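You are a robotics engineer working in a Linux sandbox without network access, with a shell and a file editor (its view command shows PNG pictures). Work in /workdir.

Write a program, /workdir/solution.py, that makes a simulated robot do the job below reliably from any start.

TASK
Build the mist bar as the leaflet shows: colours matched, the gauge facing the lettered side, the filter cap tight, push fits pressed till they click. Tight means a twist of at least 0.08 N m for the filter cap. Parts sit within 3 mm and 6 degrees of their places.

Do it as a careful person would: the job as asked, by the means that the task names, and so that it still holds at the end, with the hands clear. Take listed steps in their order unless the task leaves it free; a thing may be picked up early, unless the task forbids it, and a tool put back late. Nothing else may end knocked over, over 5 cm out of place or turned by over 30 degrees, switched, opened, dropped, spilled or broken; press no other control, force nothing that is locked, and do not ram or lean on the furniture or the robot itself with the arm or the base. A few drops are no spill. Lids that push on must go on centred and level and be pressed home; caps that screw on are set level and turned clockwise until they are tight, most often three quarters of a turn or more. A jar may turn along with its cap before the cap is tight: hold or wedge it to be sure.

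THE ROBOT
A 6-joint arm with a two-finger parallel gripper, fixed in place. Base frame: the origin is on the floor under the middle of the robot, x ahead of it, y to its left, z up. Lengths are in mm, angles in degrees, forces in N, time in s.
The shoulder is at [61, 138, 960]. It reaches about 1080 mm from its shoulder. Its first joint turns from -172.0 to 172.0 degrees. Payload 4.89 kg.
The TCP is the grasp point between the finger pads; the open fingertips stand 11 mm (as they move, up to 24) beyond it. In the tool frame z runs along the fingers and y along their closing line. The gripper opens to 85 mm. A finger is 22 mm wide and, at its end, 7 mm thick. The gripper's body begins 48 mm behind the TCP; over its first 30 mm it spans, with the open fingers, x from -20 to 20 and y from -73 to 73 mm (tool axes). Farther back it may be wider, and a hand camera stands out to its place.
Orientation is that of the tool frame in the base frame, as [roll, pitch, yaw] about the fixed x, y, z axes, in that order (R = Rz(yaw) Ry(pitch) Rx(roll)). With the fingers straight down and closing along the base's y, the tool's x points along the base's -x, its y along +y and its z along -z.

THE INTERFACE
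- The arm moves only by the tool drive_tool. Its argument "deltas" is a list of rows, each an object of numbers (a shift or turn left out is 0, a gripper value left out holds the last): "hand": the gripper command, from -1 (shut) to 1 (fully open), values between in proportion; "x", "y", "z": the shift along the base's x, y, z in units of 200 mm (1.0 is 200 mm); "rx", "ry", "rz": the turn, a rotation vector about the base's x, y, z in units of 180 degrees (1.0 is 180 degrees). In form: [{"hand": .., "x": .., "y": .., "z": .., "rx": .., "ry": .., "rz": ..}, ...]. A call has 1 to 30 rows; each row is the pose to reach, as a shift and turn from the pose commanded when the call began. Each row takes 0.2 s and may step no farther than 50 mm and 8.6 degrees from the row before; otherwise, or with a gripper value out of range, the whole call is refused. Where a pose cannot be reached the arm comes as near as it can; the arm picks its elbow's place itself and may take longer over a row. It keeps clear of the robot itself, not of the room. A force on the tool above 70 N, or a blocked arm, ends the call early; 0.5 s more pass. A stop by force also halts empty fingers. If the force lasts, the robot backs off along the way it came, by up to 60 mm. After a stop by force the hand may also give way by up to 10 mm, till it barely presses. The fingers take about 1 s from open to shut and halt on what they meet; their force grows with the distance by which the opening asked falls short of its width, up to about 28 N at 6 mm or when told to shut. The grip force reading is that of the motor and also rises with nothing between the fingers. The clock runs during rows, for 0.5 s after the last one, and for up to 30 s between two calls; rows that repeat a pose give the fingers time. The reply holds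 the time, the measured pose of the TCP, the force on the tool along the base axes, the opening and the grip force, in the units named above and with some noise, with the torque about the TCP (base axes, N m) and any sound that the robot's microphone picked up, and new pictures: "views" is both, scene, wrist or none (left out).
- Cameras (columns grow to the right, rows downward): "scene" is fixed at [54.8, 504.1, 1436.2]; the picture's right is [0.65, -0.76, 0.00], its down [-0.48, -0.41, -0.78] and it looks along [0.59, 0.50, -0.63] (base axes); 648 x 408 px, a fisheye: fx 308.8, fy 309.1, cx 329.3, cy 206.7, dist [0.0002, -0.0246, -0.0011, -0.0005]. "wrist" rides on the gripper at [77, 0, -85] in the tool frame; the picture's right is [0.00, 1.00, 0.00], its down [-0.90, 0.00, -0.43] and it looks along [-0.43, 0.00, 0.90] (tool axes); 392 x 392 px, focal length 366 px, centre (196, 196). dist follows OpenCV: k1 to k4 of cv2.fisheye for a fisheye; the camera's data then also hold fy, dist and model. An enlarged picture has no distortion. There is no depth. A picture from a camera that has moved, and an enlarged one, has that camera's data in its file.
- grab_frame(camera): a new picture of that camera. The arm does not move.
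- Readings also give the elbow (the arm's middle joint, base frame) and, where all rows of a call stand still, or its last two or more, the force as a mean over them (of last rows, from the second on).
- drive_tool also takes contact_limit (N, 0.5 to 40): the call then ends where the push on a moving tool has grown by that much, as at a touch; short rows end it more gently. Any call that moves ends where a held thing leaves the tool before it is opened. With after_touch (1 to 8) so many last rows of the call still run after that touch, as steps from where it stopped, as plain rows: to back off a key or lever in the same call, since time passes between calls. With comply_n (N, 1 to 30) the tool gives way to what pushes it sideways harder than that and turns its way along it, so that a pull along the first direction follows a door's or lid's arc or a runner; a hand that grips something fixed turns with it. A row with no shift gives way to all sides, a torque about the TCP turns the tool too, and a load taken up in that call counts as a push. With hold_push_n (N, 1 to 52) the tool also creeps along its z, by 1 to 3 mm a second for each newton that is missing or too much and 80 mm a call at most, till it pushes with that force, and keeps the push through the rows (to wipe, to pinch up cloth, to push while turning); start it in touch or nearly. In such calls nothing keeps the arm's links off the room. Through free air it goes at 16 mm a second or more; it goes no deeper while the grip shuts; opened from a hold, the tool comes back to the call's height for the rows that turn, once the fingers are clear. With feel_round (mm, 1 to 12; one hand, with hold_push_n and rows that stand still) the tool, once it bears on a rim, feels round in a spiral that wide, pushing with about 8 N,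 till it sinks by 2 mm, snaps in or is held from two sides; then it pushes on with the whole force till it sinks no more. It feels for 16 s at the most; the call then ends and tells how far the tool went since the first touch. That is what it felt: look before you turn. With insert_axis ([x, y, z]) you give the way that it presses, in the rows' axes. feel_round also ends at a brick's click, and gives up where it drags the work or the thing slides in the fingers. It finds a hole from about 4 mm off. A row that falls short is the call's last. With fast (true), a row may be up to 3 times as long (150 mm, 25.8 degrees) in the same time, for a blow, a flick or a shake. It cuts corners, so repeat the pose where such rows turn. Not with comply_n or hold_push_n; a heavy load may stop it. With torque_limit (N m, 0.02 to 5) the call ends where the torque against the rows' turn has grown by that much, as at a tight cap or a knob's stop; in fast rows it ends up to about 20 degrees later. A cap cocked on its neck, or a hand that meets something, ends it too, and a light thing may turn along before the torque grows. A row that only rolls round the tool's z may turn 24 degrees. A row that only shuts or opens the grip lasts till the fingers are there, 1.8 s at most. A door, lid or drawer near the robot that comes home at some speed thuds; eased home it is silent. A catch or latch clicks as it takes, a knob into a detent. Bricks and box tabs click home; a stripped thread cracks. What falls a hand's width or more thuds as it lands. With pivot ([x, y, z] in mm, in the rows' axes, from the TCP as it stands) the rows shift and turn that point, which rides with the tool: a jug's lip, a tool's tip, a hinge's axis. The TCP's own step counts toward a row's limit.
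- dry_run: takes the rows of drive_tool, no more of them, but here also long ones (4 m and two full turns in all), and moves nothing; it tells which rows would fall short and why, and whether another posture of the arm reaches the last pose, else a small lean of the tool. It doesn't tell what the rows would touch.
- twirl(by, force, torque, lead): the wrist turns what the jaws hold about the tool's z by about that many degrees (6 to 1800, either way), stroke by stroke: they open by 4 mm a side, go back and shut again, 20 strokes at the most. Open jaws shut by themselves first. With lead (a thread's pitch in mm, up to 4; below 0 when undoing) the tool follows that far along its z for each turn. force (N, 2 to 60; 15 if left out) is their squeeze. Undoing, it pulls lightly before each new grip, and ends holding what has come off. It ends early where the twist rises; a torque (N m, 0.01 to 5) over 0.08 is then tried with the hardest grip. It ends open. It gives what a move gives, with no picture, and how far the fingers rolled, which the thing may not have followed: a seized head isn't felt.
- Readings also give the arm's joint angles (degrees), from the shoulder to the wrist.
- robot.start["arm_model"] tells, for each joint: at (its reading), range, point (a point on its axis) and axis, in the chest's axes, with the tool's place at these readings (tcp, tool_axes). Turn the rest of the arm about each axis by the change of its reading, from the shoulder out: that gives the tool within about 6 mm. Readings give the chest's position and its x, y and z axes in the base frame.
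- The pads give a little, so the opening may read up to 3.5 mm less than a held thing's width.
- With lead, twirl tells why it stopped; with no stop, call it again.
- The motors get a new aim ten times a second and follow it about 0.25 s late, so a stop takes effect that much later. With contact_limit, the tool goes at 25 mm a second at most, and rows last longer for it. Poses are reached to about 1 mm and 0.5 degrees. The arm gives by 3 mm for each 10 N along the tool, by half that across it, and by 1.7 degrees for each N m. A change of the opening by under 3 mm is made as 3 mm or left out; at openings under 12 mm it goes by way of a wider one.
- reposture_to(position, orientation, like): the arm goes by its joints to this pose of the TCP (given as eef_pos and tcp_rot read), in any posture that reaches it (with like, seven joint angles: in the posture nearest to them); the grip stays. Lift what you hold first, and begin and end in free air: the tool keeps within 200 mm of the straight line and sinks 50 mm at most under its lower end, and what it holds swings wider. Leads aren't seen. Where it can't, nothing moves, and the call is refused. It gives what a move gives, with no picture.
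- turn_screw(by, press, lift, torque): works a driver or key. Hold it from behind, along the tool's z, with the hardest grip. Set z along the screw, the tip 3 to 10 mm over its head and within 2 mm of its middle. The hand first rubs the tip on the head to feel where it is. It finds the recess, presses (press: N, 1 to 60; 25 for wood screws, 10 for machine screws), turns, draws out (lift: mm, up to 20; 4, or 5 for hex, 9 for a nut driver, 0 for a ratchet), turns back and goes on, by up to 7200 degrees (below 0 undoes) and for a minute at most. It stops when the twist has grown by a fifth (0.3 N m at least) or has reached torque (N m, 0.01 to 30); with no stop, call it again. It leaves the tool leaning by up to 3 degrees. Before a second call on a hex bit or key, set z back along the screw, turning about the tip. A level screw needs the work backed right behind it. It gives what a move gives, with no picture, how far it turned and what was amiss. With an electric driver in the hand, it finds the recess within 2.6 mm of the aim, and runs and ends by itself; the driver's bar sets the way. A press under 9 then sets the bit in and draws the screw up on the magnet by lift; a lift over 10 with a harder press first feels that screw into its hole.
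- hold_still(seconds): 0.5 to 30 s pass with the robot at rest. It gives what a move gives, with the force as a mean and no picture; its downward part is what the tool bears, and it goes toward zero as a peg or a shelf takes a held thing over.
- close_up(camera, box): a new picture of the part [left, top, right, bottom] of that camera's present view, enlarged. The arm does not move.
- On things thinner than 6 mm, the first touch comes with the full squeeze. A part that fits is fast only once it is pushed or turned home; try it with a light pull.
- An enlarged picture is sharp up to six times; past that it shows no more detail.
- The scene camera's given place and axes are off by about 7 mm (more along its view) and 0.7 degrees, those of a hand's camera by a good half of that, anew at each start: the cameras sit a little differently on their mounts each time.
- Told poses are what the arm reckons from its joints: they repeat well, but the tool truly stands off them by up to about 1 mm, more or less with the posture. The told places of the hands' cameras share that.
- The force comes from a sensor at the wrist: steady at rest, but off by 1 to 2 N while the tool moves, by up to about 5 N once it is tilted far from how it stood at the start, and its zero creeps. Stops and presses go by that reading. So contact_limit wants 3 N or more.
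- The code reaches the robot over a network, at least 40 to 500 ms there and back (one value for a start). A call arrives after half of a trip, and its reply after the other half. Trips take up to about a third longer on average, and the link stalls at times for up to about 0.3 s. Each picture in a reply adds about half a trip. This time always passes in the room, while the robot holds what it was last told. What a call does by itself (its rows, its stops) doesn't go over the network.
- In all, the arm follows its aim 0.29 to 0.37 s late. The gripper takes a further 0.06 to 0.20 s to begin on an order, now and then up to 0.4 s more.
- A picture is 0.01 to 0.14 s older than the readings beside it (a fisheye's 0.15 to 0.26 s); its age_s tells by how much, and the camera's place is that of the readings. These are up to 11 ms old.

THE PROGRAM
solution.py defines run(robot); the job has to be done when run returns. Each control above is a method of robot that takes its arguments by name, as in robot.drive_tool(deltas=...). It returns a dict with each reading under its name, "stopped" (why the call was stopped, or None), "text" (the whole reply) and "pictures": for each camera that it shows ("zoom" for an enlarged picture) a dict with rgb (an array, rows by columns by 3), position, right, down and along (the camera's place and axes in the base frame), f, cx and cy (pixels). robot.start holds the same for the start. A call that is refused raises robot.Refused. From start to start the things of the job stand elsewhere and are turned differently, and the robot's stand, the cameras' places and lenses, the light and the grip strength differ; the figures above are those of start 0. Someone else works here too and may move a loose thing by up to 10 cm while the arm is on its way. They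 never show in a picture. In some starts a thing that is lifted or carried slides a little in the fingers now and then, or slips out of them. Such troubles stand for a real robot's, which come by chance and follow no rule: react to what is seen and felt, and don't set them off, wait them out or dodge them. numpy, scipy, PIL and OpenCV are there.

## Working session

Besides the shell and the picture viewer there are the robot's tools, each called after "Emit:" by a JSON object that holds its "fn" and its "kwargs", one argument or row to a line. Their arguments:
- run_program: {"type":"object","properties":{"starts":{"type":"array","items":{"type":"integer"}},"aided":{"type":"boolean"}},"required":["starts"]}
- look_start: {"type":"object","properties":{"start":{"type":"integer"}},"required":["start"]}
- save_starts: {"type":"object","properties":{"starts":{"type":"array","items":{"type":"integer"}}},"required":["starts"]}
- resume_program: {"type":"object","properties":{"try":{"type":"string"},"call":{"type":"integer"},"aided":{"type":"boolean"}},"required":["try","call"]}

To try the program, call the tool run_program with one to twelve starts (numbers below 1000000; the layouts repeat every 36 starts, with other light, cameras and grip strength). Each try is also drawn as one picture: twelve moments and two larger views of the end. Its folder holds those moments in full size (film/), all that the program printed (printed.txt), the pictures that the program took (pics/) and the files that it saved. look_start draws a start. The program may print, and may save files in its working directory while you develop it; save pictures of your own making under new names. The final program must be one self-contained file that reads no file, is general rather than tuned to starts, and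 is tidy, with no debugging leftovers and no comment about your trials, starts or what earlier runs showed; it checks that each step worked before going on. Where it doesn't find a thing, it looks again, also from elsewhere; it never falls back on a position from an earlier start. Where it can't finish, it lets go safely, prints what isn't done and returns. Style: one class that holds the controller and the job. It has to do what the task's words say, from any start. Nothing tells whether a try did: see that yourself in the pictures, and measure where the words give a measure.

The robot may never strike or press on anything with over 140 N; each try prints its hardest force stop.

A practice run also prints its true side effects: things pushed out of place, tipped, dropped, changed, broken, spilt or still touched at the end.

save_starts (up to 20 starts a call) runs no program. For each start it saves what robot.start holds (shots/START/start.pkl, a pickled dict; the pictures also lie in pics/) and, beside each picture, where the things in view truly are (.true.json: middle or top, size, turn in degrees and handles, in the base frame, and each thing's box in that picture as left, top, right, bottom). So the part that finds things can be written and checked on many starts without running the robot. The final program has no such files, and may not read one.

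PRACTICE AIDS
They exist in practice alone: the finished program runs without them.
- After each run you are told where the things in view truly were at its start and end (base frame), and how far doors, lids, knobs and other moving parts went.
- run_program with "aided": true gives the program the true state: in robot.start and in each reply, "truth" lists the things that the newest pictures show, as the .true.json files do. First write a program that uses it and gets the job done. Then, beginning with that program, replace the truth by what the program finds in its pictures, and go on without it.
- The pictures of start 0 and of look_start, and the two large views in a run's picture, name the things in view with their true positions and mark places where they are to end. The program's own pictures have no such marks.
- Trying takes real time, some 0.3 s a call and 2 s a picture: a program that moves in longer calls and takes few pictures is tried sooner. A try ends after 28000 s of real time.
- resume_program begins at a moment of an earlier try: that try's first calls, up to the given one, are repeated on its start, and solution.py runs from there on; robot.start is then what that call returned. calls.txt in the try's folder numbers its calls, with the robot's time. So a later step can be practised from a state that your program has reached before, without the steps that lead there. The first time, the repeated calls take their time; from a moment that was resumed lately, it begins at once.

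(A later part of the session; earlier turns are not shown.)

```bash
cd /workdir && sed -n 420,545p src/c_job.py; cat src/dev_log.py
```

```text
            return False
        goal = place @ inverse(self.held.pose)
        goal = goal if self.has_room(goal) else place @ grasp.pose
        self.move(raised(goal, 18), 6)
        self.lower(raised(goal, -3), 2)
        return self.holding()

    def set_aside(self):
        """Lowers the held part onto a free place of the board, as flat as the hand allows."""
        land, thing = self.land(), self.held.shape
        spot = free_spots(land, self.tool()[:3, 3])[0]
        tools = np.array([turn(z=yaw) @ turn(y=lean) @ DOWN for yaw in range(0, 360, 30) for lean in range(-50, 51, 5)])
        centres = apply(tools @ self.held.pose, thing.centre[None])[:, 0]
        heights = centres[:, 2] - apply(tools @ self.held.pose, thing.points[::5])[..., 2].min(1)
        tools[:, :3, 3] = spot + heights[:, None] * UP - centres
        hand = hand_points(min(self.held.width + 16, FULL_GAP))[::3]
        cramped = np.maximum(2 - np.minimum(headroom(land, 'near', tools, hand), arm_headroom(land, tools)), 0)
        cost = (heights + 3 * cramped + angle(tools[:, :3, 2], -UP) / 10 + 1000 * ~reachable(tools)
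                + abs(np.nan_to_num(arm(tools)[0][:, 5])) / 60)
        goal = tools[cost.argmin()]
        self.travel(raised(goal, 35 + cramped[cost.argmin()]))
        if self.holding():
            self.lower(raised(goal, -15), 3)

    def tighten(self):
        """Takes the cap from straight above and turns it till the twist rises."""
        top = self.manifold @ shift(FILTER_X, 0, 13 + fingertip(36))
        tools = np.array([top @ turn(z=spin) @ DOWN for spin in range(0, 360, 15)])
        tools = tools[reachable(tools)]
        if not len(tools):
            return False
        goal, self.opening = tools[abs(arm(tools)[0][:, 5]).argmin()], 52.0
        self.travel(raised(goal, 35))
        tight = False
        if self.lower(goal, 3) < 3:
            self.set_opening(0)
            tight = self.reply['finger_gap'] > 30 and any(
                'rose to the torque' in self.note(self.robot.twirl(by=720, force=20, torque=0.2, lead=2))['text']
                for _ in range(5))
        self.set_opening(56)
        self.move(raised(self.tool(), 40), 12)
        return tight

    def seen_at_seat(self, part, fast):
        """Looks whether the part is at its seat.  If it is there but not fast, it counts as loose."""
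        views, thing = self.look_at_manifold(apply(part.seat, part.shape.centre)), part.shape
        seat = self.manifold @ part.seat
        fits = [fit(views, thing, raised(seat, height), (1.5, 1.5, 3, 3, 3, 8), (4, 3, 2, 1.5, 1, 0.7), self.land())
                for height in (0, 6)]
        found = max(fits, key=lambda found: found.quality)
        miss = apply(found.pose, thing.centre) - apply(seat, thing.centre)
        if found.quality > 0.35 and length(miss[:2]) < 3 and miss[2] > -2.5:
            if fast and length(miss) < 3:
                self.mounted.append(part.name)
            else:
                self.loose[part.name] = found.pose
        return part.name in self.mounted

    # ------------------------------------------------------------ the job

    def secure(self):
        """Moves round parts that lie on the very edge of the board, from where they could roll off the bench."""
        for part in PARTS.values():
            T = self.loose.get(part.name)
            if T is not None and part.step < 360 and abs(T[2, 2]) < 0.2:
                last = apply(T, part.shape.centre)
                plan = -2 < (BOARD_HALF - abs(apply(inverse(self.board), last)[:2])).min() < 4 and self.plan(part, 0)
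                if plan and self.pick(part, plan, 0.5):
                    self.set_aside()
                    last = self.let_go(plan.grasp.width + 16)
                if part.name not in self.loose:
                    self.search(part, last)

    def carry(self, part, plan):
        """Takes the held part to the plan's end, or else sets it aside.  Tells if it got there and where it is."""
        arrived = self.fit_in(part, plan) if plan.on_manifold else self.lay_down(plan.end.pose, plan.grasp)
        if arrived and not plan.final:
            self.loose[part.name] = plan.end.pose
        elif not arrived and self.holding():
            self.set_aside()
        return arrived, self.let_go(plan.end.opening if arrived else plan.grasp.width + 16)

    def add(self, part):
        """Brings one part to its seat and makes it fast; after a mishap it looks for the part and tries again."""
        last, mishaps = None, 0
        for _ in range(14):
            lost = part.name not in self.loose
            if lost and not self.search(part, last):
                return False
            last, plan = apply(self.loose[part.name], part.shape.centre), self.plan(part, mishaps)
            if plan is None:
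                del self.loose[part.name]
            elif self.pick(part, plan, 0.3 if lost else 0.5):
                arrived, last = self.carry(part, plan)
                if arrived and not plan.final:
                    continue
                fast = part.joint == 'drop' or arrived and (self.tighten() if part.joint == 'screw' else self.clicked)
                if length((last - apply(self.manifold, part.seat[:3, 3]))[:2]) < 40 and self.seen_at_seat(part, fast):
                    return True
            mishaps += 1
        return False

    def withdraw(self):
        """Sets down what may still be held and takes the hand away from the work."""
        if self.held is not None:
            self.set_aside()
            self.let_go(self.held.width + 16)
        self.move(raised(self.tool(), 100))

    def build(self):
        try:
            if self.get_bearings():
                self.secure()
                all(self.add(part) for part in PARTS.values())
        except self.robot.Refused as refusal:
            print('The robot refused:', refusal)
        self.withdraw()
        left = [name for name in PARTS if name not in self.mounted]
        print('Not done: ' + ', '.join(left) if left else 'The mist bar is built.')


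def run(robot):
    MistBarBuilder(robot).build()


import pickle, time, traceback, sys
LOG=open('log.txt','w'); FITS=[]; B=[None]; PICS=[]; HELD=[]
def log(*a): print('%6.1f'%B[0].reply['clock'],*a,file=LOG,flush=True)
def r1(v,n=1): return np.round(np.asarray(v,float),n).tolist()
def desc(T): return r1(np.r_[T[:3,3],np.degrees(np.arctan2(T[1,0],T[0,0])),angle(T[:3,2],UP)])
def shapename(s):
    return next((n for n,p in PARTS.items() if p.shape is s),None) or next(n for n,v in globals().items() if v is s)
_mv=make_view
def make_view(picture,mount,gap):
    v=_mv(picture,mount,gap); d={k:x for k,x in picture.items() if k!='rgb'}; d['png']=cv2.imencode('.png',np.asarray(picture['rgb']))[1]; d['gap']=gap; d['tag']=B[0].reply['clock']; d['mount']=mount
    v.id=len(PICS); PICS.append(d); return v
_fit=fit
def fit(views,thing,start,leeway,reaches,land=None,mount=None):
    f=_fit(views,thing,start,leeway,reaches,land,mount); fr=sys._getframe(1); who=fr.f_code.co_name
    while who.startswith('<'): fr=fr.f_back; who=fr.f_code.co_name
    if who=='measure_held': HELD.append((f,start))
    if who!='recognise' and not (who=='measure_held' and len(HELD)>1):
        FITS.append(dict(who=who,ids=[v.id for v in views],cams=[v.camera.copy() for v in views],masks=[cv2.imencode('.png',v.fingers)[1] for v in views],thing=shapename(thing),start=start,pose=f.pose,q=f.quality,leeway=leeway,reaches=reaches,clock=B[0].reply['clock'],things=[(shapename(s),T) for s,T in B[0].things()] if land is not None else None,board=B[0].board))
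        log('  fit#%d'%(len(FITS)-1),who,shapename(thing),'q%.2f'%f.quality,'shown %d'%f.shown,'d',r1(apply(f.pose,thing.centre)-apply(start,thing.centre)),'rot',r1(rotation_between(start,f.pose)))
    return f
_rec=recognise
def recognise(views,part,point,bench,land,things):
    f=_rec(views,part,point,bench,land,things)
    log('  rec',part.name,'q%.2f c%.2f m%d'%(f.quality,f.cover,f.merit),r1(apply(f.pose,part.shape.centre)),'tilt %d'%angle(f.pose[:3,2],UP),'pics',[v.id for v in views]); return f
class Spy:
    def __init__(s,r): s.r=r; s.start=r.start; s.Refused=r.Refused; s.n=0
    def __getattr__(s,n):
        def call(**k):
            s.n+=1; reply=getattr(s.r,n)(**k); t=reply['text']
            odd=[l for l in t.splitlines() if l.startswith(('heard','stopped')) or 'out of reach' in l or 'felt' in l or 'rolled' in l]
            if odd or 'feel_round' in k: log('    call',s.n,n,'|'.join(odd)[:300] if 'feel_round' not in k else t[-400:].replace('\n','|'),'F',r1(reply['contact_force']),'gap',reply['finger_gap'])
            return reply
        return call
def wrap(name,show=lambda s,a,r:r):
    f=getattr(MistBarBuilder,name)
    def g(s,*a,**k):
        r=f(s,*a,**k)
        try: log('[%d]'%s.robot.n,name,*[x.name for x in a if hasattr(x,'name')],show(s,a,r))
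        except Exception as e: log(name,'logerr',e)
        return r
    setattr(MistBarBuilder,name,g)
def showplan(s,a,p):
    if p is None: return None
    tl=[angle((e.pose@p.grasp.pose)[:3,2],-UP) for e in (p.start,p.end)]
    return 'tilt %d>%d w%.0f cost%.1f/%.1f open %d,%d %s'%(*tl,p.grasp.width,p.grasp.cost,p.cost,p.start.opening,p.end.opening,'final' if p.final else 'port' if p.on_manifold else 'halt %s'%desc(p.end.pose))
STATES={}
def snap(s,a,r):
    STATES[s.robot.n]={k:(dict(v) if isinstance(v,dict) else list(v) if isinstance(v,list) else v) for k,v in vars(s).items() if k in('opening','mount','board','bench','manifold','loose','mounted','sockets')}
    dump(); return r
def dump(): pickle.dump(dict(pics=PICS,fits=FITS,states=STATES),open('data.pkl','wb'))
for n in ('find_bench','search','pick','tighten','seen_at_seat','find_manifold','insert','fit_in','lay_down'): wrap(n)
wrap('add',snap); wrap('get_bearings',lambda s,a,r:(snap(s,a,r),[p.name for p in s.missing()]))
wrap('calibrate',lambda s,a,r:(r,desc(s.manifold),r1(s.mount[:3,3]),r1(rotation_between(np.eye(4),s.mount),2)))
wrap('plan',showplan); wrap('lower',lambda s,a,r:(r1(r),'F',r1(s.force()),'gap',s.reply['finger_gap']))
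wrap('nudge',lambda s,a,r:('z',r1(s.reply['eef_pos']),'F',r1(s.force())))
wrap('ease_in',lambda s,a,r:r1(r)); wrap('carry',lambda s,a,r:(r[0],'left at',r1(apply(inverse(s.manifold),r[1]))))
wrap('has_room'); wrap('set_aside',lambda s,a,r:r1(s.reply['eef_pos'])+r1(s.reply['tcp_rot'])); wrap('secure',snap)
def showheld(s,a,r):
    K=HELD[0][1]; T=s.held.pose; q=[round(f.quality,2) for f,_ in HELD]; FITS[-1]['pose']=T; k=[i for i,(f,_) in enumerate(HELD) if f.pose is T]; HELD.clear()
    return r,'#%d'%(len(FITS)-1),'q0 %.2f'%q[0],'best',k,[q[i] for i in k] or max(q),'tip',r1((T-K)[:3,3]),'rot',r1(rotation_between(K,T))
wrap('measure_held',showheld); wrap('carry',snap)
def run(robot):
    b=B[0]=MistBarBuilder(Spy(robot)); t0=time.process_time()
    try:
        if RESUME:
            b.robot.start=dict(robot.start,pictures={'wrist':dict(f=RESUME[2],cx=196,cy=196,rgb=np.zeros((392,392,3)))})
            vars(b).update(pickle.load(open(RESUME[0],'rb'))['states'][RESUME[1]]); b.robot.n=RESUME[1]
            b.get_bearings=lambda:True; _add=b.add; b.add=lambda p: p.name in b.mounted or _add(p)
        b.build()
    except Exception: traceback.print_exc(); log(traceback.format_exc())
    log('end cpu %.0f'%(time.process_time()-t0)); dump()
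RESUME=None
```

```bash
cd /workdir && cat src/b_vision.py
```

```text
# ---------------------------------------------------------------- height map of the bench, in the board's frame

MAP_HALF = (800, 600)


def cells(board, points):
    local = (points[..., :2] - board[:2, 3]) @ board[:2, :2]
    return tuple(np.clip(local[..., k] + MAP_HALF[k] + 0.5, 0, 2 * MAP_HALF[k] - 1).astype(np.intp) for k in (1, 0))


def spread_out(image, radius):
    return cv2.dilate(image, cv2.getStructuringElement(cv2.MORPH_ELLIPSE, (2 * radius + 1,) * 2))


def terrain(board, things):
    """Heights of the bench and of the (shape, pose) things: as they are, and with margins for hand and arm."""
    y, x = np.ogrid[-MAP_HALF[1]:MAP_HALF[1], -MAP_HALF[0]:MAP_HALF[0]]
    ground = np.where((abs(x) <= BOARD_HALF[0]) & (abs(y) <= BOARD_HALF[1]), 0, -BOARD_THICKNESS).astype(np.float32)
    solids = np.full_like(ground, -100)
    for hx, hy, half, height in HOLDERS:
        solids[(abs(x - hx) <= half) & (abs(y - hy) <= half)] = height
    for thing, T in things:
        points = apply(T, thing.skin)
        np.maximum.at(solids, cells(board, points), (points[:, 2] - board[2, 3]).astype(np.float32))
    solids = cv2.morphologyEx(solids, cv2.MORPH_CLOSE, np.ones((3, 3), np.uint8))
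    room = np.full_like(ground, -100)
    for zone, height in (((x > 445) & (y < 1e3), 40), ((x < -520) & (y > -90), 200), ((abs(x) < 260) & (y > 290), 270),
                         ((abs(x) > 660) & (y > -90), 400)):
        room[zone] = height
    exact, level = np.maximum(ground, solids), np.float32(board[2, 3])
    near = np.maximum(spread_out(exact, 2), room)
    wide = np.maximum(np.maximum(spread_out(ground, 5), spread_out(solids, 6) + 4), room)
    return Record(board=board, exact=exact + level, near=near + level, wide=wide + level,
                  arm=cv2.dilate(near, np.ones((101, 101), np.uint8)) + level)


def headroom(land, layer, T, points):
    """The least height of the points, carried by the poses T, over a layer of the terrain."""
    placed = apply(T.astype(np.float32), points)
    return (placed[..., 2] - getattr(land, layer)[cells(land.board, placed)]).min(-1)


def arm_headroom(land, T):
    points = np.nan_to_num(arm(T)[1])
    return (points[..., 2] - land.arm[cells(land.board, points)]).min(-1) - 62


def out_of_sight(land, points, eye):
    ray = points[:, None] + unit(eye - points)[:, None] * np.arange(1.5, 110, 2.0)[:, None]
    return (ray[..., 2] < land.exact[cells(land.board, ray)] - 1).any(1)


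# ---------------------------------------------------------------- pictures

BOARD_HUES = np.array([0.2, 0.33])


def make_view(picture, mount, gap):
    axes = Rotation.from_matrix(np.column_stack([picture[k] for k in ('right', 'down', 'along')])).as_matrix()
    told, rgb = pose(picture['position'], axes), np.asarray(picture['rgb'], np.float32)
    smooth = cv2.GaussianBlur(rgb, (0, 0), 0.8)
    r, g, b = np.log(smooth + 25).transpose(2, 0, 1)
    view = Record(told=told, camera=told @ mount, f=picture['f'], centre=np.array([picture['cx'], picture['cy']]) - 0.5,
                  rgb=rgb, smooth=smooth, tint=np.dstack([r - g, g - b, g / 4]), size=np.array(rgb.shape[1::-1]))
    fingers = [apply(told @ inverse(CAMERA), np.array(list(product(*box)))) for box in hand_boxes(gap)[:6]]
    view.fingers = paint(view, fingers)
    return view


def project(view, points):
    local = (points - view.camera[:3, 3]) @ view.camera[:3, :3]
    return local[..., :2] / np.maximum(local[..., 2:], 5.0) * view.f + view.centre


def on_plane(view, pixel, z):
    ray = view.camera[:3, :3] @ np.append((pixel - view.centre) / view.f, 1)
    return view.camera[:3, 3] + ray * (z - view.camera[2, 3]) / ray[2]


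def scale_at(view, point):
    return view.f / ((point - view.camera[:3, 3]) @ view.camera[:3, 2])


def sample(image, pixels, outside=0.0):
    pixels = pixels.astype(np.float32)
    return cv2.remap(image, pixels[..., 0], pixels[..., 1], cv2.INTER_LINEAR, borderValue=(outside,) * 4)


def paint(view, clouds):
    """The part of the picture that the convex hulls of the point clouds cover."""
    mask = np.zeros(view.size[::-1], np.uint8)
    for cloud in clouds:
        hull = cv2.convexHull(np.round(project(view, cloud) * 8).astype(np.int32))
        cv2.fillConvexPoly(mask, hull, 1, shift=3)
    return mask


def silhouette(view, things):
    return paint(view, [apply(T, cloud) for thing, T in things for cloud, _ in thing.bands])


def plane_grid(frame, half_x, half_y, step):
    x, y = np.meshgrid(np.arange(-half_x, half_x + 1e-6, step), np.arange(-half_y, half_y + 1e-6, step))
    return apply(frame, np.dstack([x, y, 0 * x]))


def ramp(value, no, yes):
    return np.clip(2 * (value - no) / (yes - no) - 1, -1, 1).astype(np.float32)


def hues(view):
    """Red over green and green over blue, as logarithms: shadows drop out of them."""
    r, g, b = np.log(view.smooth + 10).transpose(2, 0, 1)
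    return np.dstack([r - g, g - b])


def evidence(view, colour, wood=BOARD_HUES):
    """For each pixel, from -1 to 1: does it show that colour?  The board's hues set the white balance."""
    rg, gb = (hues(view) - wood + BOARD_HUES).transpose(2, 0, 1)
    signs = {'red': [(rg - gb, 0.1, 0.45)],
             'blue': [(rg + gb, 0.08, -0.22)],
             'green': [(rg, -0.02, -0.25), (gb, -0.1, 0.05)],
             'yellow': [(gb, 0.45, 0.75), (rg, 0.65, 0.45)],
             'brass': [(gb, 0.38, 0.6), (rg, 0.7, 0.5)],
             'wood': [(rg + gb, 0.38, 0.48), (rg, 0.55, 0.45), (gb, 0.6, 0.5), (rg, 0.05, 0.12)],
             'grey': [(rg + gb, 0.48, 0.3), (rg + gb, -0.2, -0.02), (rg, -0.15, -0.05), (view.smooth[..., 0], 254, 244)]}
    return np.min([ramp(*sign) for sign in signs[colour]], 0)


# ---------------------------------------------------------------- fitting outlines

def buried(thing, points):
    hit = np.zeros(points.shape[:-1], bool)
    for s in thing.solids:
        q = apply(inverse(s.frame), points)
        radius = np.interp(np.arctan2(q[..., 1], q[..., 0]), s.bearings, s.radii, period=2 * np.pi)
        hit |= ((length(q[..., :2]) < radius * np.interp(q[..., 2], s.height, s.scale) - 0.3)
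                & (q[..., 2] > s.height[0] + 0.2) & (q[..., 2] < s.height[-1] - 0.2))
    return hit


def outline(view, thing, T, land):
    """Which edge samples of the thing show in the view: silhouettes and seams that nothing hides."""
    eye = view.camera[:3, 3]
    sight = unit(apply(inverse(T), eye) - thing.points)
    left, right = (thing.left * sight).sum(1) > 0, (thing.right * sight).sum(1) > 0
    index = np.flatnonzero((left != right) | (left & thing.seam))
    pixels = project(view, apply(T, thing.points[index]))
    framed = ((pixels > 4) & (pixels < view.size - 5)).all(1)
    index, (columns, rows) = index[framed], np.round(pixels[framed]).astype(int).T
    index = index[view.fingers[rows, columns] == 0]
    rays = thing.points[index, None] + sight[index, None] * np.arange(0.7, 45, 1.2)[:, None]
    index = index[~buried(thing, rays).any(1)]
    return index if land is None else index[~out_of_sight(land, apply(T, thing.points[index]), eye)]


def find_edges(view, thing, T, index, reach):
    """Looks across the outline, `reach` mm each way, for the edge that the picture shows."""
    points = apply(T, thing.points[index])
    pixels, scale = project(view, points), scale_at(view, points)
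    along = unit(project(view, points + 0.1 * thing.tangents[index] @ T[:3, :3].T) - pixels)
    across = np.column_stack([along[:, 1], -along[:, 0]])
    width = max(reach * np.median(scale), 2.5)
    steps = np.arange(-width - 1, width + 1.01, 0.5)
    line = np.clip(pixels[:, None] + across[:, None] * steps[:, None], 0, view.size - 1)
    steps = steps[2:-2]
    contrast, sharp = (length(p[:, 4:] - p[:, :-4]) for p in (sample(view.tint, line), sample(view.rgb, line)))
    best = (contrast * np.exp(-0.5 * (steps / width) ** 2)).argmax(1)
    sharp *= abs(steps - steps[best][:, None]) < 2.1
    sharp = np.maximum(sharp - 0.6 * sharp.max(1, keepdims=True), 0) + 1e-9
    offset = (sharp * steps).sum(1) / sharp.sum(1)
    seen = contrast[np.arange(len(best)), best] > 0.04
    return Record(view=view, points=thing.points[index], pixels=pixels + across * offset[:, None],
                  across=across / scale[:, None], weight=thing.span[index] * seen, span=thing.span[index])


def fit(views, thing, start, leeway, reaches, land=None, mount=None):
    """Moves a pose till the thing's outline lies on the edges in the views.

    `leeway` tells how far the start may be off (x, y, z and the turns about them).  With `mount`, the camera's
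    seat on the hand is solved for too.  The quality is the share of the outline that lies on an edge.
    """
    centre = shift(*apply(start, thing.centre))
    leeway = np.array(list(leeway) + ([] if mount is None else [5, 5, 5, 0.6, 0.6, 0.6]), float)

    def settle(x):
        seat = None if mount is None else mount @ shift(*x[6:9]) @ turn(*x[9:])
        for view in views if mount is not None else ():
            view.camera = view.told @ seat
        return centre @ shift(*x[:3]) @ turn(*x[3:6]) @ inverse(centre) @ start, seat

    def misses(x):
        T = settle(x)[0]
        return np.concatenate([((project(e.view, apply(T, e.points)) - e.pixels) * e.across).sum(1) for e in edges])

    x, quality, shown = np.zeros(len(leeway)), 0.0, 0.0
    for reach in reaches:
        T = settle(x)[0]
        outlines = [(view, outline(view, thing, T, land)) for view in views]
        edges = [find_edges(view, thing, T, index, reach) for view, index in outlines if len(index) > 5]
        if not edges:
            quality = 0.0
            break
        miss, weight = misses(x), np.concatenate([e.weight for e in edges])
        slope = np.stack([(misses(x + 0.01 * d) - miss) / 0.01 for d in np.eye(len(x))], 1)
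        step, noise = np.zeros_like(x), 0.2 + 0.3 * reach
        for _ in range(4):
            trust = weight / noise ** 2 / (1 + ((miss + slope @ step) / (0.3 * reach)) ** 2)
            step = -np.linalg.solve(slope.T @ (slope * trust[:, None]) + np.diag(leeway ** -2.0),
                                    slope.T @ (trust * miss) + x / leeway ** 2)
        x, shown = x + step, sum(e.span.sum() for e in edges)
        quality = (weight * np.exp(-((miss + slope @ step) / (0.5 * reach)) ** 2)).sum() / shown
    T, seat = settle(x)
    return Record(pose=T, mount=seat, quality=quality, shown=shown)


# ---------------------------------------------------------------- finding things

def spot_manifold(view, heights):
    """The likeliest manifold in the view: a red and a blue ring on a metal bar, level at one of the heights."""
    step, best = 2.5, Record(score=-np.inf)
    distance = length(np.stack(np.mgrid[-8:9, -8:9], -1)) * step
    ring, around = (distance > 7) & (distance < 12.5), (distance > 16) & (distance < 20.5)
    kernel = (ring / ring.sum() - around / around.sum()).astype(np.float32) / 2
    colours = [evidence(view, colour) for colour in ('red', 'blue')] + [ramp(abs(hues(view).sum(2)), 0.45, 0.15)]

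    def ahead(image, yaw, x):
        offset = -x / step * turn(z=yaw)[:2, 0]
        return cv2.warpAffine(image, np.column_stack([np.eye(2), offset]), image.shape[::-1])

    for z in heights:
        grid = plane_grid(shift(*on_plane(view, view.size / 2, z)), 450, 450, step)
        red, blue, metal = (sample(image, project(view, grid), -1.0) for image in colours)
        red, blue, metal = cv2.filter2D(red, -1, kernel), cv2.filter2D(blue, -1, kernel), cv2.blur(metal, (7, 7))
        for yaw in range(0, 360, 3):
            score = (np.minimum(ahead(red, yaw, RINGS['red']), ahead(blue, yaw, RINGS['blue']))
                     + 0.1 * (metal + sum(ahead(metal, yaw, x) for x in (-50, 50, 100))))
            if score.max() > best.score:
                origin = grid[np.unravel_index(score.argmax(), score.shape)]
                best = Record(score=score.max(), pose=shift(*origin) @ turn(z=yaw))
    return best


def spot_board(views, manifold):
    """The board under the manifold: the rectangle of its size that is lighter than what lies around it."""
    step, best = 3.0, Record(score=-1.0)
    half_x, half_y = (round(half / step) for half in BOARD_HALF)
    middle = manifold[:3, 3] - MANIFOLD_HEIGHT * UP
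    for yaw in azimuth(middle) - 90 + np.arange(-45, 45, 1.0):
        frame = shift(*middle) @ turn(z=yaw)
        grid = plane_grid(frame, 660, 330, step)
        rises, count = np.zeros((2,) + grid.shape[:2], np.float32), 1e-3
        for view in views:
            light = sample(np.where(view.fingers, np.nan, 4 * view.tint[..., 2]), project(view, grid), np.nan)
            slopes = np.clip(np.gradient(light), -0.04, 0.04)
            rises, count = rises + np.nan_to_num(slopes), count + np.isfinite(slopes)
        long_sides = cv2.blur(rises[0] / count[0], (2 * half_x, 1))
        short_sides = cv2.blur(rises[1] / count[1], (1, 2 * half_y))
        score = (np.roll(long_sides, half_y, 0) - np.roll(long_sides, -half_y, 0)
                 + np.roll(short_sides, half_x, 1) - np.roll(short_sides, -half_x, 1)) / 0.16
        score, grid = (a[half_y:-half_y, half_x:-half_x] for a in (score, grid))
        if score.max() > best.score:
            centre = grid[np.unravel_index(score.argmax(), score.shape)]
            best = Record(score=score.max(), pose=shift(*centre) @ turn(z=yaw))
    return best


def board_hues(views, board):
    grid = plane_grid(board, *BOARD_HALF, 5)
    seen = np.concatenate([sample(np.where((view.fingers | (view.smooth[..., 0] > 245))[..., None], np.nan, hues(view)),
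                                  project(view, grid), np.nan).reshape(-1, 2) for view in views])
    return np.nanmedian(seen, 0)


def agreement(views, images, grid):
    """The mean of the images at the points of the grid, over the views that show them."""
    values = np.array([sample(image, project(view, grid), np.nan) for view, image in zip(views, images)])
    return np.nansum(values, 0) / (np.isfinite(values).sum(0) + 0.3)


def bench_outline(views, board, wood):
    """The corners of the wooden top round the board: the rectangle in which the wood ends most sharply."""
    images = [np.where(view.fingers, np.nan, evidence(view, 'wood', wood)) for view in views]
    best, step, inner = Record(sharpness=-1.0), 2.0, 80
    for yaw in np.arange(-12, 12.1, 0.5):
        frame = board @ shift(z=-BOARD_THICKNESS) @ turn(z=yaw)
        reaches, sharpness = [], 0.0
        for side, (out, along) in enumerate([BOARD_HALF, BOARD_HALF[::-1]] * 2):
            strip = plane_grid(frame @ turn(z=90 * side) @ shift(x=out + 60), inner, along, step)
            profile = np.append(agreement(views, images, strip).mean(0), -np.ones(4))
            edge = np.argmax(profile < 0.7 * profile[:10].mean())
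            reaches.append(out + 60 - inner + step * edge)
            sharpness += (profile[edge - 2] - profile[edge + 2]) * (edge < inner)
        if sharpness > best.sharpness:
            right, far, left, near = reaches
            corners = np.array([(right, far, 0), (-left, far, 0), (-left, -near, 0), (right, -near, 0)])
            best = Record(sharpness=sharpness, corners=apply(frame, corners))
    return best.corners


def unexplained(view, bench, things):
    """Where the view shows the bench top, clear of the fingers and of the things that are known."""
    rim = np.concatenate([np.linspace(a, b, 12) for a, b in zip(bench.corners, np.roll(bench.corners, 1, 0))])
    rim = rim[(rim - view.camera[:3, 3]) @ view.camera[:3, 2] > 40]
    taken = spread_out(silhouette(view, things) | view.fingers, int(2.5 * scale_at(view, bench.corners.mean(0))) % 12 + 2)
    return (paint(view, [rim]) > 0) & (taken == 0)


def find_blobs(views, bench, things, colours):
    """Places on the bench where the views agree on a colour that the known things don't account for."""
    masks, blobs = [unexplained(view, bench, things) for view in views], []
    grids = [plane_grid(bench.board @ shift(z=z), BOARD_HALF[0] + 130, BOARD_HALF[1] + 130, 2) for z in (-4, 8, 20, 36, 52)]
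    for colour in colours:
        images = [np.where(mask, evidence(view, colour, bench.wood), np.nan) for view, mask in zip(views, masks)]
        scores = np.array([cv2.GaussianBlur(agreement(views, images, grid), (0, 0), 2) for grid in grids])
        best = scores.max(0)
        for row, column in np.argwhere((best == spread_out(best, 8)) & (best > 0.05)):
            blobs.append(Record(colour=colour, score=best[row, column],
                                point=grids[scores[:, row, column].argmax()][row, column]))
    return sorted(blobs, key=lambda blob: -blob.score)


def coarse(view, images, point):
    """The view and its images at about a pixel to the mm."""
    size = np.maximum(view.size * min(1 / scale_at(view, point), 1), 32).astype(int)
    ratio = size[0] / view.size[0]
    small = Record(camera=view.camera, f=view.f * ratio, centre=(view.centre + 0.5) * ratio - 0.5, size=size)
    return small, [cv2.resize(image, tuple(size), interpolation=cv2.INTER_AREA) for image in images]


def stencils(view, thing, T):
    body, brass = (paint(view, [apply(T, cloud[::3]) for cloud, material in thing.bands if material == wanted])
                   for wanted in ('body', 'brass'))
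    return body.astype(np.float32), (brass > body).astype(np.float32)


def appraise(found, part, shots, board):
    """Adds to a fit how well it covers the part's colours, and its merit, which is less where it can't rest so."""
    layers = [pair for small, images in shots for pair in zip(images, stencils(small, part.shape, found.pose))]
    gain = sum((image * stencil).sum() for image, stencil in layers)
    found.cover = gain / (1 + sum((abs(image) * stencil).sum() for image, stencil in layers))
    points = apply(inverse(board) @ found.pose, part.shape.points)
    sunk = (np.where((abs(points[:, :2]) + 4 < BOARD_HALF).all(1), 0, -BOARD_THICKNESS) - points[:, 2]).max()
    upended = not part.stands and found.pose[2, 2] < -0.7
    found.merit, found.part = gain * (0.2 + found.quality) / max(1, sunk / 2, 10 * upended), part
    return found


def colour_shots(views, part, point, bench, things):
    masks = [unexplained(view, bench, things) for view in views]
    return [coarse(view, [mask * evidence(view, c, bench.wood) for c in (part.colour, 'brass')], point)
            for view, mask in zip(views, masks)]


def recognise(views, part, point, bench, land, things):
    """The pose near the point in which the part best explains the views: by its colours, then by its edges."""
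    thing, shots = part.shape, colour_shots(views, part, point, bench, things)
    levels = bench.board[2, 3] + np.arange(-6, 72, 2.5)
    grid = np.concatenate([plane_grid(shift(*point[:2], z), 27, 27, 1.5) for z in levels])
    pixels, support = [project(small, grid) for small, _ in shots], land.wide[cells(land.board, grid)]

    def guess(T):
        score = 0
        for (small, images), at in zip(shots, pixels):
            masks = stencils(small, thing, shift(*on_plane(small, small.size // 2, point[2])) @ T)
            x, y, w, h = cv2.boundingRect(sum(masks).astype(np.uint8))
            score += sample(sum(cv2.filter2D(image, -1, mask[y:y + h, x:x + w], anchor=(w // 2, h // 2),
                                             borderType=cv2.BORDER_CONSTANT)
                                for image, mask in zip(images, masks) if mask.any()),
                            at + (x + w // 2, y + h // 2) - small.size // 2)
        low = grid[..., 2] + apply(T, thing.points)[:, 2].min()
        score = np.where((low > bench.board[2, 3] - BOARD_THICKNESS - 3) & (low < support + 6), score, -np.inf)
        return score.max(), shift(*grid.reshape(-1, 3)[score.argmax()]) @ T

    fits = []
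    for tilt, spin in product((0, 24, 48, 70, 90, 110, 132) + (156, 180) * part.stands, part.looks):
        bearings = np.linspace(0, 360, max(1, round(24 * np.sin(np.radians(tilt)))), endpoint=False)
        start = max((guess(turn(z=b) @ turn(y=tilt) @ turn(z=spin) @ shift(*-thing.centre)) for b in bearings),
                    key=lambda pair: pair[0])[1]
        starts = [start @ turn(z=phase) for phase in part.phases] + [start @ end_over_end(thing)] * (tilt == 90)
        fits += [fit(views, thing, T, (4, 4, 4, 15, 15, 15), (4, 3, 2, 1.2), land) for T in starts]
    fits = sorted((appraise(found, part, shots, bench.board) for found in fits), key=lambda found: -found.merit)
    fits = [fit(views, thing, found.pose, (4, 4, 4, 15, 15, 15), (3, 2, 1.5, 1, 0.7), land) for found in fits[:3]]
    return max((appraise(found, part, shots, bench.board) for found in fits), key=lambda found: found.merit)


def settled(thing, T, board):
    """The pose, set square on the board or the bench where it nearly is so."""
    up, centre = T[2, :3], shift(*thing.centre)
    square = unit(np.where(abs(up) < 0.09, 0, up))
    T = T @ centre @ turn(*np.degrees(np.cross(square, up))) @ inverse(centre)
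    low = apply(T, thing.points)[:, 2].min() - board[2, 3]
    return next((shift(z=level - low) @ T for level in (0, -BOARD_THICKNESS) if abs(level - low) < 3), T)


def face_forward(gauge, views, board):
    """The gauge's pose with -y out of its face: the dial is much whiter than the bench, the back is darker."""
    votes = 0.0
    for view, side in product(views, (1, -1)):
        face = gauge @ DIAL @ turn(x=90 * side) @ shift(z=9)
        facing = unit(view.camera[:3, 3] - face[:3, 3]) @ face[:3, 2]
        dial, around = (np.nanmedian(sample(view.smooth[..., 2], project(view, grid), np.nan)) for grid in
                        (plane_grid(face, 11, 11, 1), plane_grid(shift(*face[:2, 3], board[2, 3]), 45, 45, 3)))
        votes += side * max(facing, 0) * np.clip(np.nan_to_num(np.log(dial / around)), -0.5, 0.5)
    return gauge if votes > 0 else gauge @ turn(z=180)
```

```bash
cd /workdir && cat src/b2_plan.py; cat t15.py; cat t18.py; cat st.py; cat lg.sh
```

```text
# ---------------------------------------------------------------- choosing grasps

def raised(T, height):
    return shift(z=height) @ T


def in_batches(function, poses):
    return np.concatenate([function(poses[k:k + 100]) for k in range(0, len(poses), 100)] + [np.zeros(0)])


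def lookalikes(part, T):
    """The poses in which the part looks as it does at T; a round part's begin with its y level."""
    first = np.degrees(np.arctan2(T[2, 1], T[2, 0])) if part.step < 45 else 0
    flips = [np.eye(4)] + [end_over_end(part.shape)] * part.reversible
    return np.array([T @ turn(z=first + spin) @ flip for spin in range(0, 360, part.step) for flip in flips])


def pinches(part, T):
    """Grasps from above in any direction: good enough to take the part out of a tight or a far place."""
    thing, heading, grasps = part.shape, np.degrees(np.arctan2(T[1, 2], T[0, 2])), []
    for along, yaw, lean in product((-0.35, 0, 0.35), range(0, 360, 15), (-40, -20, 0, 20, 40)):
        anchor = apply(T, thing.centre + along * thing.radius * UP)
        frame = inverse(T) @ shift(*anchor) @ turn(z=heading + yaw) @ turn(y=lean) @ DOWN
        points = apply(inverse(frame), thing.skin[::3])
        for side, depth in product((-8, -5, 0, 5, 8), (3, 5.5)):
            inside = np.minimum(PAD_HALF_WIDTH - abs(points[:, 0] - side), depth - points[:, 2])
            under, inside = points[inside > 0], inside[inside > 0]
            if len(under) < 20:
                continue
            low, high = under[:, 1].min(), under[:, 1].max()
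            touches = [under[:, 1] < low + 0.4, under[:, 1] > high - 0.4]
            hold = min(inside[touch].max() for touch in touches)
            a, b = (under[touch].mean(0) for touch in touches)
            askew, width = length((a - b)[::2]) / (high - low), round(high - low)
            if hold > 2.4 and askew < 0.45 and 14 < width < FULL_GAP - 7:
                grasps.append(Record(pose=frame @ shift(side, (low + high) / 2, depth - fingertip(width)), width=width,
                                     cost=2 + 6 / hold + 6 * askew, rough=True))
    return grasps


def hand_cost(tools, width, without, within):
    """What it costs to open and shut the hand at these poses (inf where it can't), and how wide to open it.

    The terrain is given without the part and with it.
    """
    q = np.nan_to_num(arm(tools)[0])
    tilt, skew = angle(tools[:, :3, 2], -UP), abs(angle(tools[:, :3, 1], UP) - 90)
    cost = (tilt / 45) ** 2 + skew / 12 + (q[:, 5] / 150) ** 4 + np.maximum(25 - q[:, 2], 0) / 15
    free = np.flatnonzero((tilt < 72) & (skew < 33) & reachable(tools) & reachable(raised(tools, 55)))
    free = free[arm_headroom(without, tools[free]) > 0]
    shut = hand_points(width)
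    for points in (shut[::41], shut[::7], shut):
        free = free[in_batches(lambda T: headroom(without, 'near', T, points), tools[free]) > 1]
    best, opening = np.full(len(tools), np.inf), np.zeros(len(tools))
    for slack, surcharge in ((16, 0), (9, 1.0)):
        gap = min(width + slack, FULL_GAP)
        hand = hand_points(gap)
        room = in_batches(lambda T: headroom(within, 'near', T, hand), tools[free])
        index, room = free[room > 1], room[room > 1]
        margin = in_batches(lambda T: headroom(without, 'wide', T, hand), tools[index])
        total = cost[index] + surcharge + np.maximum(4 - room, 0) / 3 + np.clip(1 - margin, 0, 2.5)
        better = total < best[index]
        best[index[better]], opening[index[better]] = total[better], gap
        free = free[best[free] > cost[free] + 1.0]
    return best, opening


def holds(part, grasps, T, board, things):
    """For each grasp, the best way to use it on the part at T: its cost, the part's pose and the opening."""
    without, within = terrain(board, things), terrain(board, things + [(part.shape, T)])
    poses, widths = lookalikes(part, T), np.array([grasp.width for grasp in grasps])
    tools = poses @ np.array([grasp.pose for grasp in grasps])[:, None]
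    cost, opening = np.zeros((2,) + tools.shape[:2])
    for width in set(widths):
        group = widths == width
        results = hand_cost(tools[group].reshape(-1, 4, 4), width, without, within)
        cost[group], opening[group] = (result.reshape(-1, len(poses)) for result in results)
    best = cost.argmin(1)
    return Record(cost=cost.min(1), poses=poses[best], openings=opening[np.arange(len(best)), best])


def free_spots(land, near):
    """Two open places on the board, within easy reach and not far from a point."""
    grid = plane_grid(land.board, *BOARD_HALF, 4)
    clear = np.pad(land.wide[cells(land.board, grid)] < land.board[2, 3] + 1, 1)
    room = 4 * cv2.distanceTransform(clear.astype(np.uint8), cv2.DIST_L2, 3)[1:-1, 1:-1]
    merit = np.minimum(room, 65) - abs(length(grid - SHOULDER) - 680) / 12 - length(grid - near) / 40
    merit[room < 38] -= 100
    first = grid.reshape(-1, 3)[merit.argmax()]
    merit[length(grid - first) < 150] = -np.inf
    return [first, grid.reshape(-1, 3)[merit.argmax()]]


def resting_poses(part, spot):
    """The ways in which the part can be laid down at the spot."""
    lying = [turn(z=azimuth(spot) + bearing) @ turn(x=side) for bearing in range(0, 360, 45)
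             for side in ((90, -90) if part.step == 360 else (90,))]
    poses = [T @ shift(*-part.shape.centre) for T in lying + [np.eye(4)] * part.stands]
    return [shift(*spot - apply(T, part.shape.points)[:, 2].min() * UP) @ T for T in poses]


def next_hop(costs, grasp_costs):
    """From the first stop, the next stop and the grasp on the cheapest way to the last one, and that way's cost."""
    hops = costs[:, None] + costs + grasp_costs
    fares = hops.min(2) + 4
    rest = np.append(fares[:-1, -1], 0)
    for _ in range(2):
        rest = np.minimum(rest, (fares + rest).min(1))
    stop = 1 + (fares[0] + rest)[1:].argmin()
    return stop, hops[0, stop].argmin(), fares[0, stop] + rest[stop]


def plan_move(part, T, seat, board, things, sockets, jitter):
    """The next move of a part on its way from T to its seat: a grasp, and where to put the part with it.

    On the way it may be laid on the board; the gauge may also stand loose in its port or in an empty socket.
    """
    def upright(places, first=0):
        return [place @ turn(z=spin) for place in places for spin in range(first, 360, 30) if part.shape is GAUGE]

    def cheapest(grasps, halts):
        stops = [T, *halts, goal]
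        options = [holds(part, grasps, stop, board, things) for stop in stops]
        grasp_costs = np.array([grasp.cost for grasp in grasps]) + jitter(len(grasps))
        costs = np.array([option.cost for option in options])
        seated = [length((stop - seat)[:2, 3]) < 3 for stop in stops]
        costs[np.ix_(seated, [grasp.rough for grasp in grasps])] = np.inf
        stop, k, cost = next_hop(costs, grasp_costs)
        start, end = (Record(pose=o.poses[k], opening=o.openings[k]) for o in (options[0], options[stop]))
        return Record(grasp=grasps[k], start=start, end=end, cost=cost, final=stop == len(stops) - 1,
                      on_manifold=seated[stop], useful=np.isfinite(costs).any(0))

    goal, in_port = raised(seat, part.short), upright([raised(seat, 1)], 30)
    plan = cheapest(part.grasps, [])
    if plan.cost > 13 and in_port:
        plan = cheapest(part.grasps, in_port)
    if plan.cost > 13:
        rough = pinches(part, T)
        costs = holds(part, rough, T, board, things).cost + [grasp.cost for grasp in rough]
        grasps = list(compress(part.grasps, plan.useful)) + [rough[k] for k in np.argsort(costs)[:120]]
        near, other = (resting_poses(part, spot) + in_port for spot in free_spots(terrain(board, things), T[:3, 3]))
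        for halts, enough in ((near, 13 if plan.final else 20), (other, 20), (near + upright(sockets), 40)):
            if plan.cost > enough:
                plan = min(plan, cheapest(grasps, halts), key=lambda option: option.cost)
    return plan if np.isfinite(plan.cost) else None
from fv import *
from multiprocessing import Pool
cv2.setNumThreads(1)
def halo(found,shots):
    a=b=c=0
    for small,images in shots:
        m=sum(stencils(small,found.part.shape,found.pose)).astype(np.uint8)
        ring=spread_out(m,7)-spread_out(m,2)
        a+=(images[0]*ring).sum(); b+=ring.sum(); c+=(np.maximum(images[0],0)*ring).sum()
    return a/b,c/b
def one(d):
    try: D=pickle.load(open(d+'/data.pkl','rb'))
    except Exception: return []
    if not D['states']: return []
    S=D['states'][min(D['states'])]
    if S['bench'] is None: return []
    G={}; out=[]
    for l in open(d+'/log.txt'):
        if 'get_bearings (' in l and d[-3:]!='229': break
        if 'add filter cartridge' in l: break
        m=re.search(r'rec (.*) q([\d.]+) c(\S+) m(\S+) (\[.*?\]) .* pics (.*)',l)
        if m: G.setdefault(m[6],[]).append((int(m[4]),m[1],float(m[2]),eval(m[5])))
    things=[(MANIFOLD,S['manifold'])]; land=terrain(S['board'],things)
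    for pics,g in G.items():
        m,n,q,c=max(g)
        if q<0.3: continue
        V=[pv(D,i) for i in eval(pics)]; p=PARTS[n]; P=np.array(c)
        f=recognise(V,p,P,S['bench'],land,things); h=halo(f,colour_shots(V,p,P,S['bench'],things))
        out.append((d[-3:],n,round(f.quality,2),round(float(f.cover),2),round(float(h[0]),2),round(float(h[1]),2),pics))
    return out
if __name__=='__main__':
    R=sum(Pool(2).map(one,sorted(glob.glob('runs/01[459]_*'))),[])
    pickle.dump(R,open('tmp/halo.pkl','wb'))
    for r in sorted(R,key=lambda r:-r[5])[:32]: print(*r)
    print(len(R))
from fv import *
ims=[];lab=[]
for d in sorted(glob.glob('runs/01[459]_*')):
    try: D=pickle.load(open(d+'/data.pkl','rb'))
    except Exception: continue
    if 'built' not in open(d+'/printed.txt').read(): continue
    f=[f for f in D['fits'] if f['who']=='seen_at_seat' and f['thing']=='gauge'][-2]; V=fviews(D,f); G=f['pose']; out=[]
    for view,side in product(V,(1,-1)):
        face=G@DIAL@turn(x=90*side)@shift(z=9); facing=unit(view.camera[:3,3]-face[:3,3])@face[:3,2]
        dial,around=(np.nanmedian(sample(view.smooth[...,2],project(view,g),np.nan)) for g in (plane_grid(face,11,11,1),plane_grid(shift(*face[:2,3],f['board'][2,3]),45,45,3)))
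        rim=np.median(sample(view.smooth[...,2],project(view,plane_grid(G@DIAL@shift(z=19.5),5,5,1))))
        if facing>0: out.append((side,round(facing,2),int(dial),int(around),int(rim)))
    print(d[-3:],np.allclose(face_forward(G,V,f['board']),G),out)
    ims+=[v.rgb for v in V]; lab+=[d[-3:]]*2
grid(ims[:24],cols=8,size=220,labels=lab)
# st.py RUNPREFIX : statistics of a batch
import sys,glob,re,numpy as np,collections
Q=collections.defaultdict(list); SN=collections.defaultdict(list)
for f in sorted(glob.glob('runs/%s_*/log.txt'%sys.argv[1])):
    L=open(f).read().splitlines(); ev=[]; t=None; part=None; fmax=0; cnt=collections.Counter()
    for l in L:
        w=l.split()
        m=re.search(r'\] plan (.*?) (tilt|None)',l)
        if m: part=m.group(1); tl=l.split('tilt ')[-1].split(' cost')[0]; cnt['plan']+=1; sp=part.split()[0][0]+part.split()[-1][:3]
        m=re.search(r'fit#(\d+) (\w+) .* q([\d.]+) shown (\d+) d (\[.*?\]) rot (\[.*?\])',l)
        if m:
            k,who,q,d,r=int(m.group(1)),m.group(2),float(m.group(3)),np.array(eval(m.group(5))),np.array(eval(m.group(6)))
            if who=='measure_held' and w[0]==t: continue
            t=w[0]; Q[who].append(q)
            if who=='pick' and q<0.7: ev.append('pick#%d %s q%.2f'%(k,sp,q))
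        m=re.search(r"measure_held \((\w+|np.\w+), '#(\d+)', 'q0 ([\d.]+)', 'best', (\[.*?\]), (.*?), 'tip', (\[.*?\]), 'rot', (\[.*?\])",l)
        if m:
            tip,rot=np.array(eval(m[6])),np.array(eval(m[7]))
            if 'False' in m[1] or np.linalg.norm(tip)>2.5: ev.append('held#%s %s %s q%s>%s d%.1f r%.0f%s'%(m[2],sp,tl,m[3],re.sub('np.float64|[\\[\\]()]','',m[5]),np.linalg.norm(tip),abs(rot).max(),' DOUBT'*('False' in m[1])))
        if '] set_aside' in l: ev.append(w[0]+' ASIDE '+sp)
        if 'nudge' in l: fmax=max(fmax,eval(l.split("'F', ")[1][:-1])[2])
        if '] insert' in l: SN[part.split()[-1]].append(round(fmax)); fmax=0
        if 'went since' in l: ev.append('feel '+sp)
        if 'left the tool' in l: ev.append('SLIP@%s %s'%(w[0],sp))
        if 'thud' in l: ev.append('thud@'+w[0])
        if 'out of reach' in l: ev.append('reach@'+w[0])
        if re.search(r'\] (search|find_manifold|has_room False)',l) or re.search(r'\] (insert|pick|lay_down|tighten|seen_at_seat).* False',l): ev.append(w[0]+' '+w[2]+' '+w[-1])
    print(f[9:17].strip('/'),L[-1].split()[0],L[-1].split()[-1],'plans',cnt['plan'],'|','; '.join(ev[:int(sys.argv[2]) if len(sys.argv)>2 else 12]))
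for k,v in Q.items(): print(k,np.percentile(v,[0,5,15,50,95]).round(2))
for k,v in SN.items(): print(k,sorted(v))
# lg.sh RUN FROMPATTERN [TO] : compact log
sed -n "/$2/,/${3:-ZZZZ}/p" runs/$1/log.txt | grep -v 'nudge\|force on the tool changed\|has_room True\|fit#[0-9]* measure_held' | tr -d ",'" | sed 's/np.float64//g; s/np\.//g; s/ \+/ /g; s/-0\.0\b/0/g; s/\b0\.0\b/0/g; s/\[[^]]*\]|moment.*\(the tool went[^|]*\).*/FEEL \1/; s/MANIFOLD_TOP //; s/shown /s/' | cut -c1-140
```

View /workdir/start0/pics/000_scene.png

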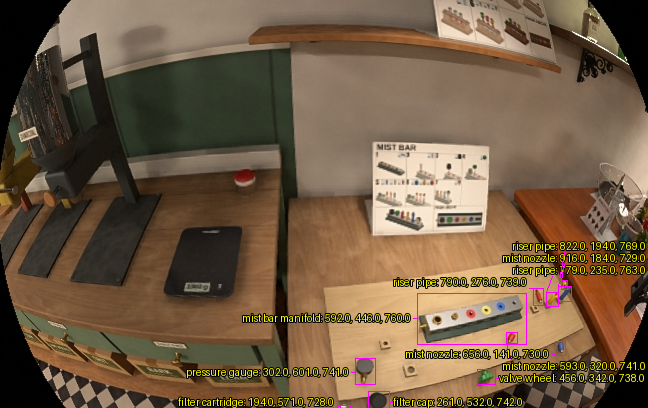

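```bash
cd /workdir; ls runs | tail -15
```

```text
016_start43
016_start7
016_start79
017_start187
018_start187
019_start225
019_start227
019_start228
019_start229
019_start231
019_start232
019_start233
019_start234
019_start235
019_start236
```

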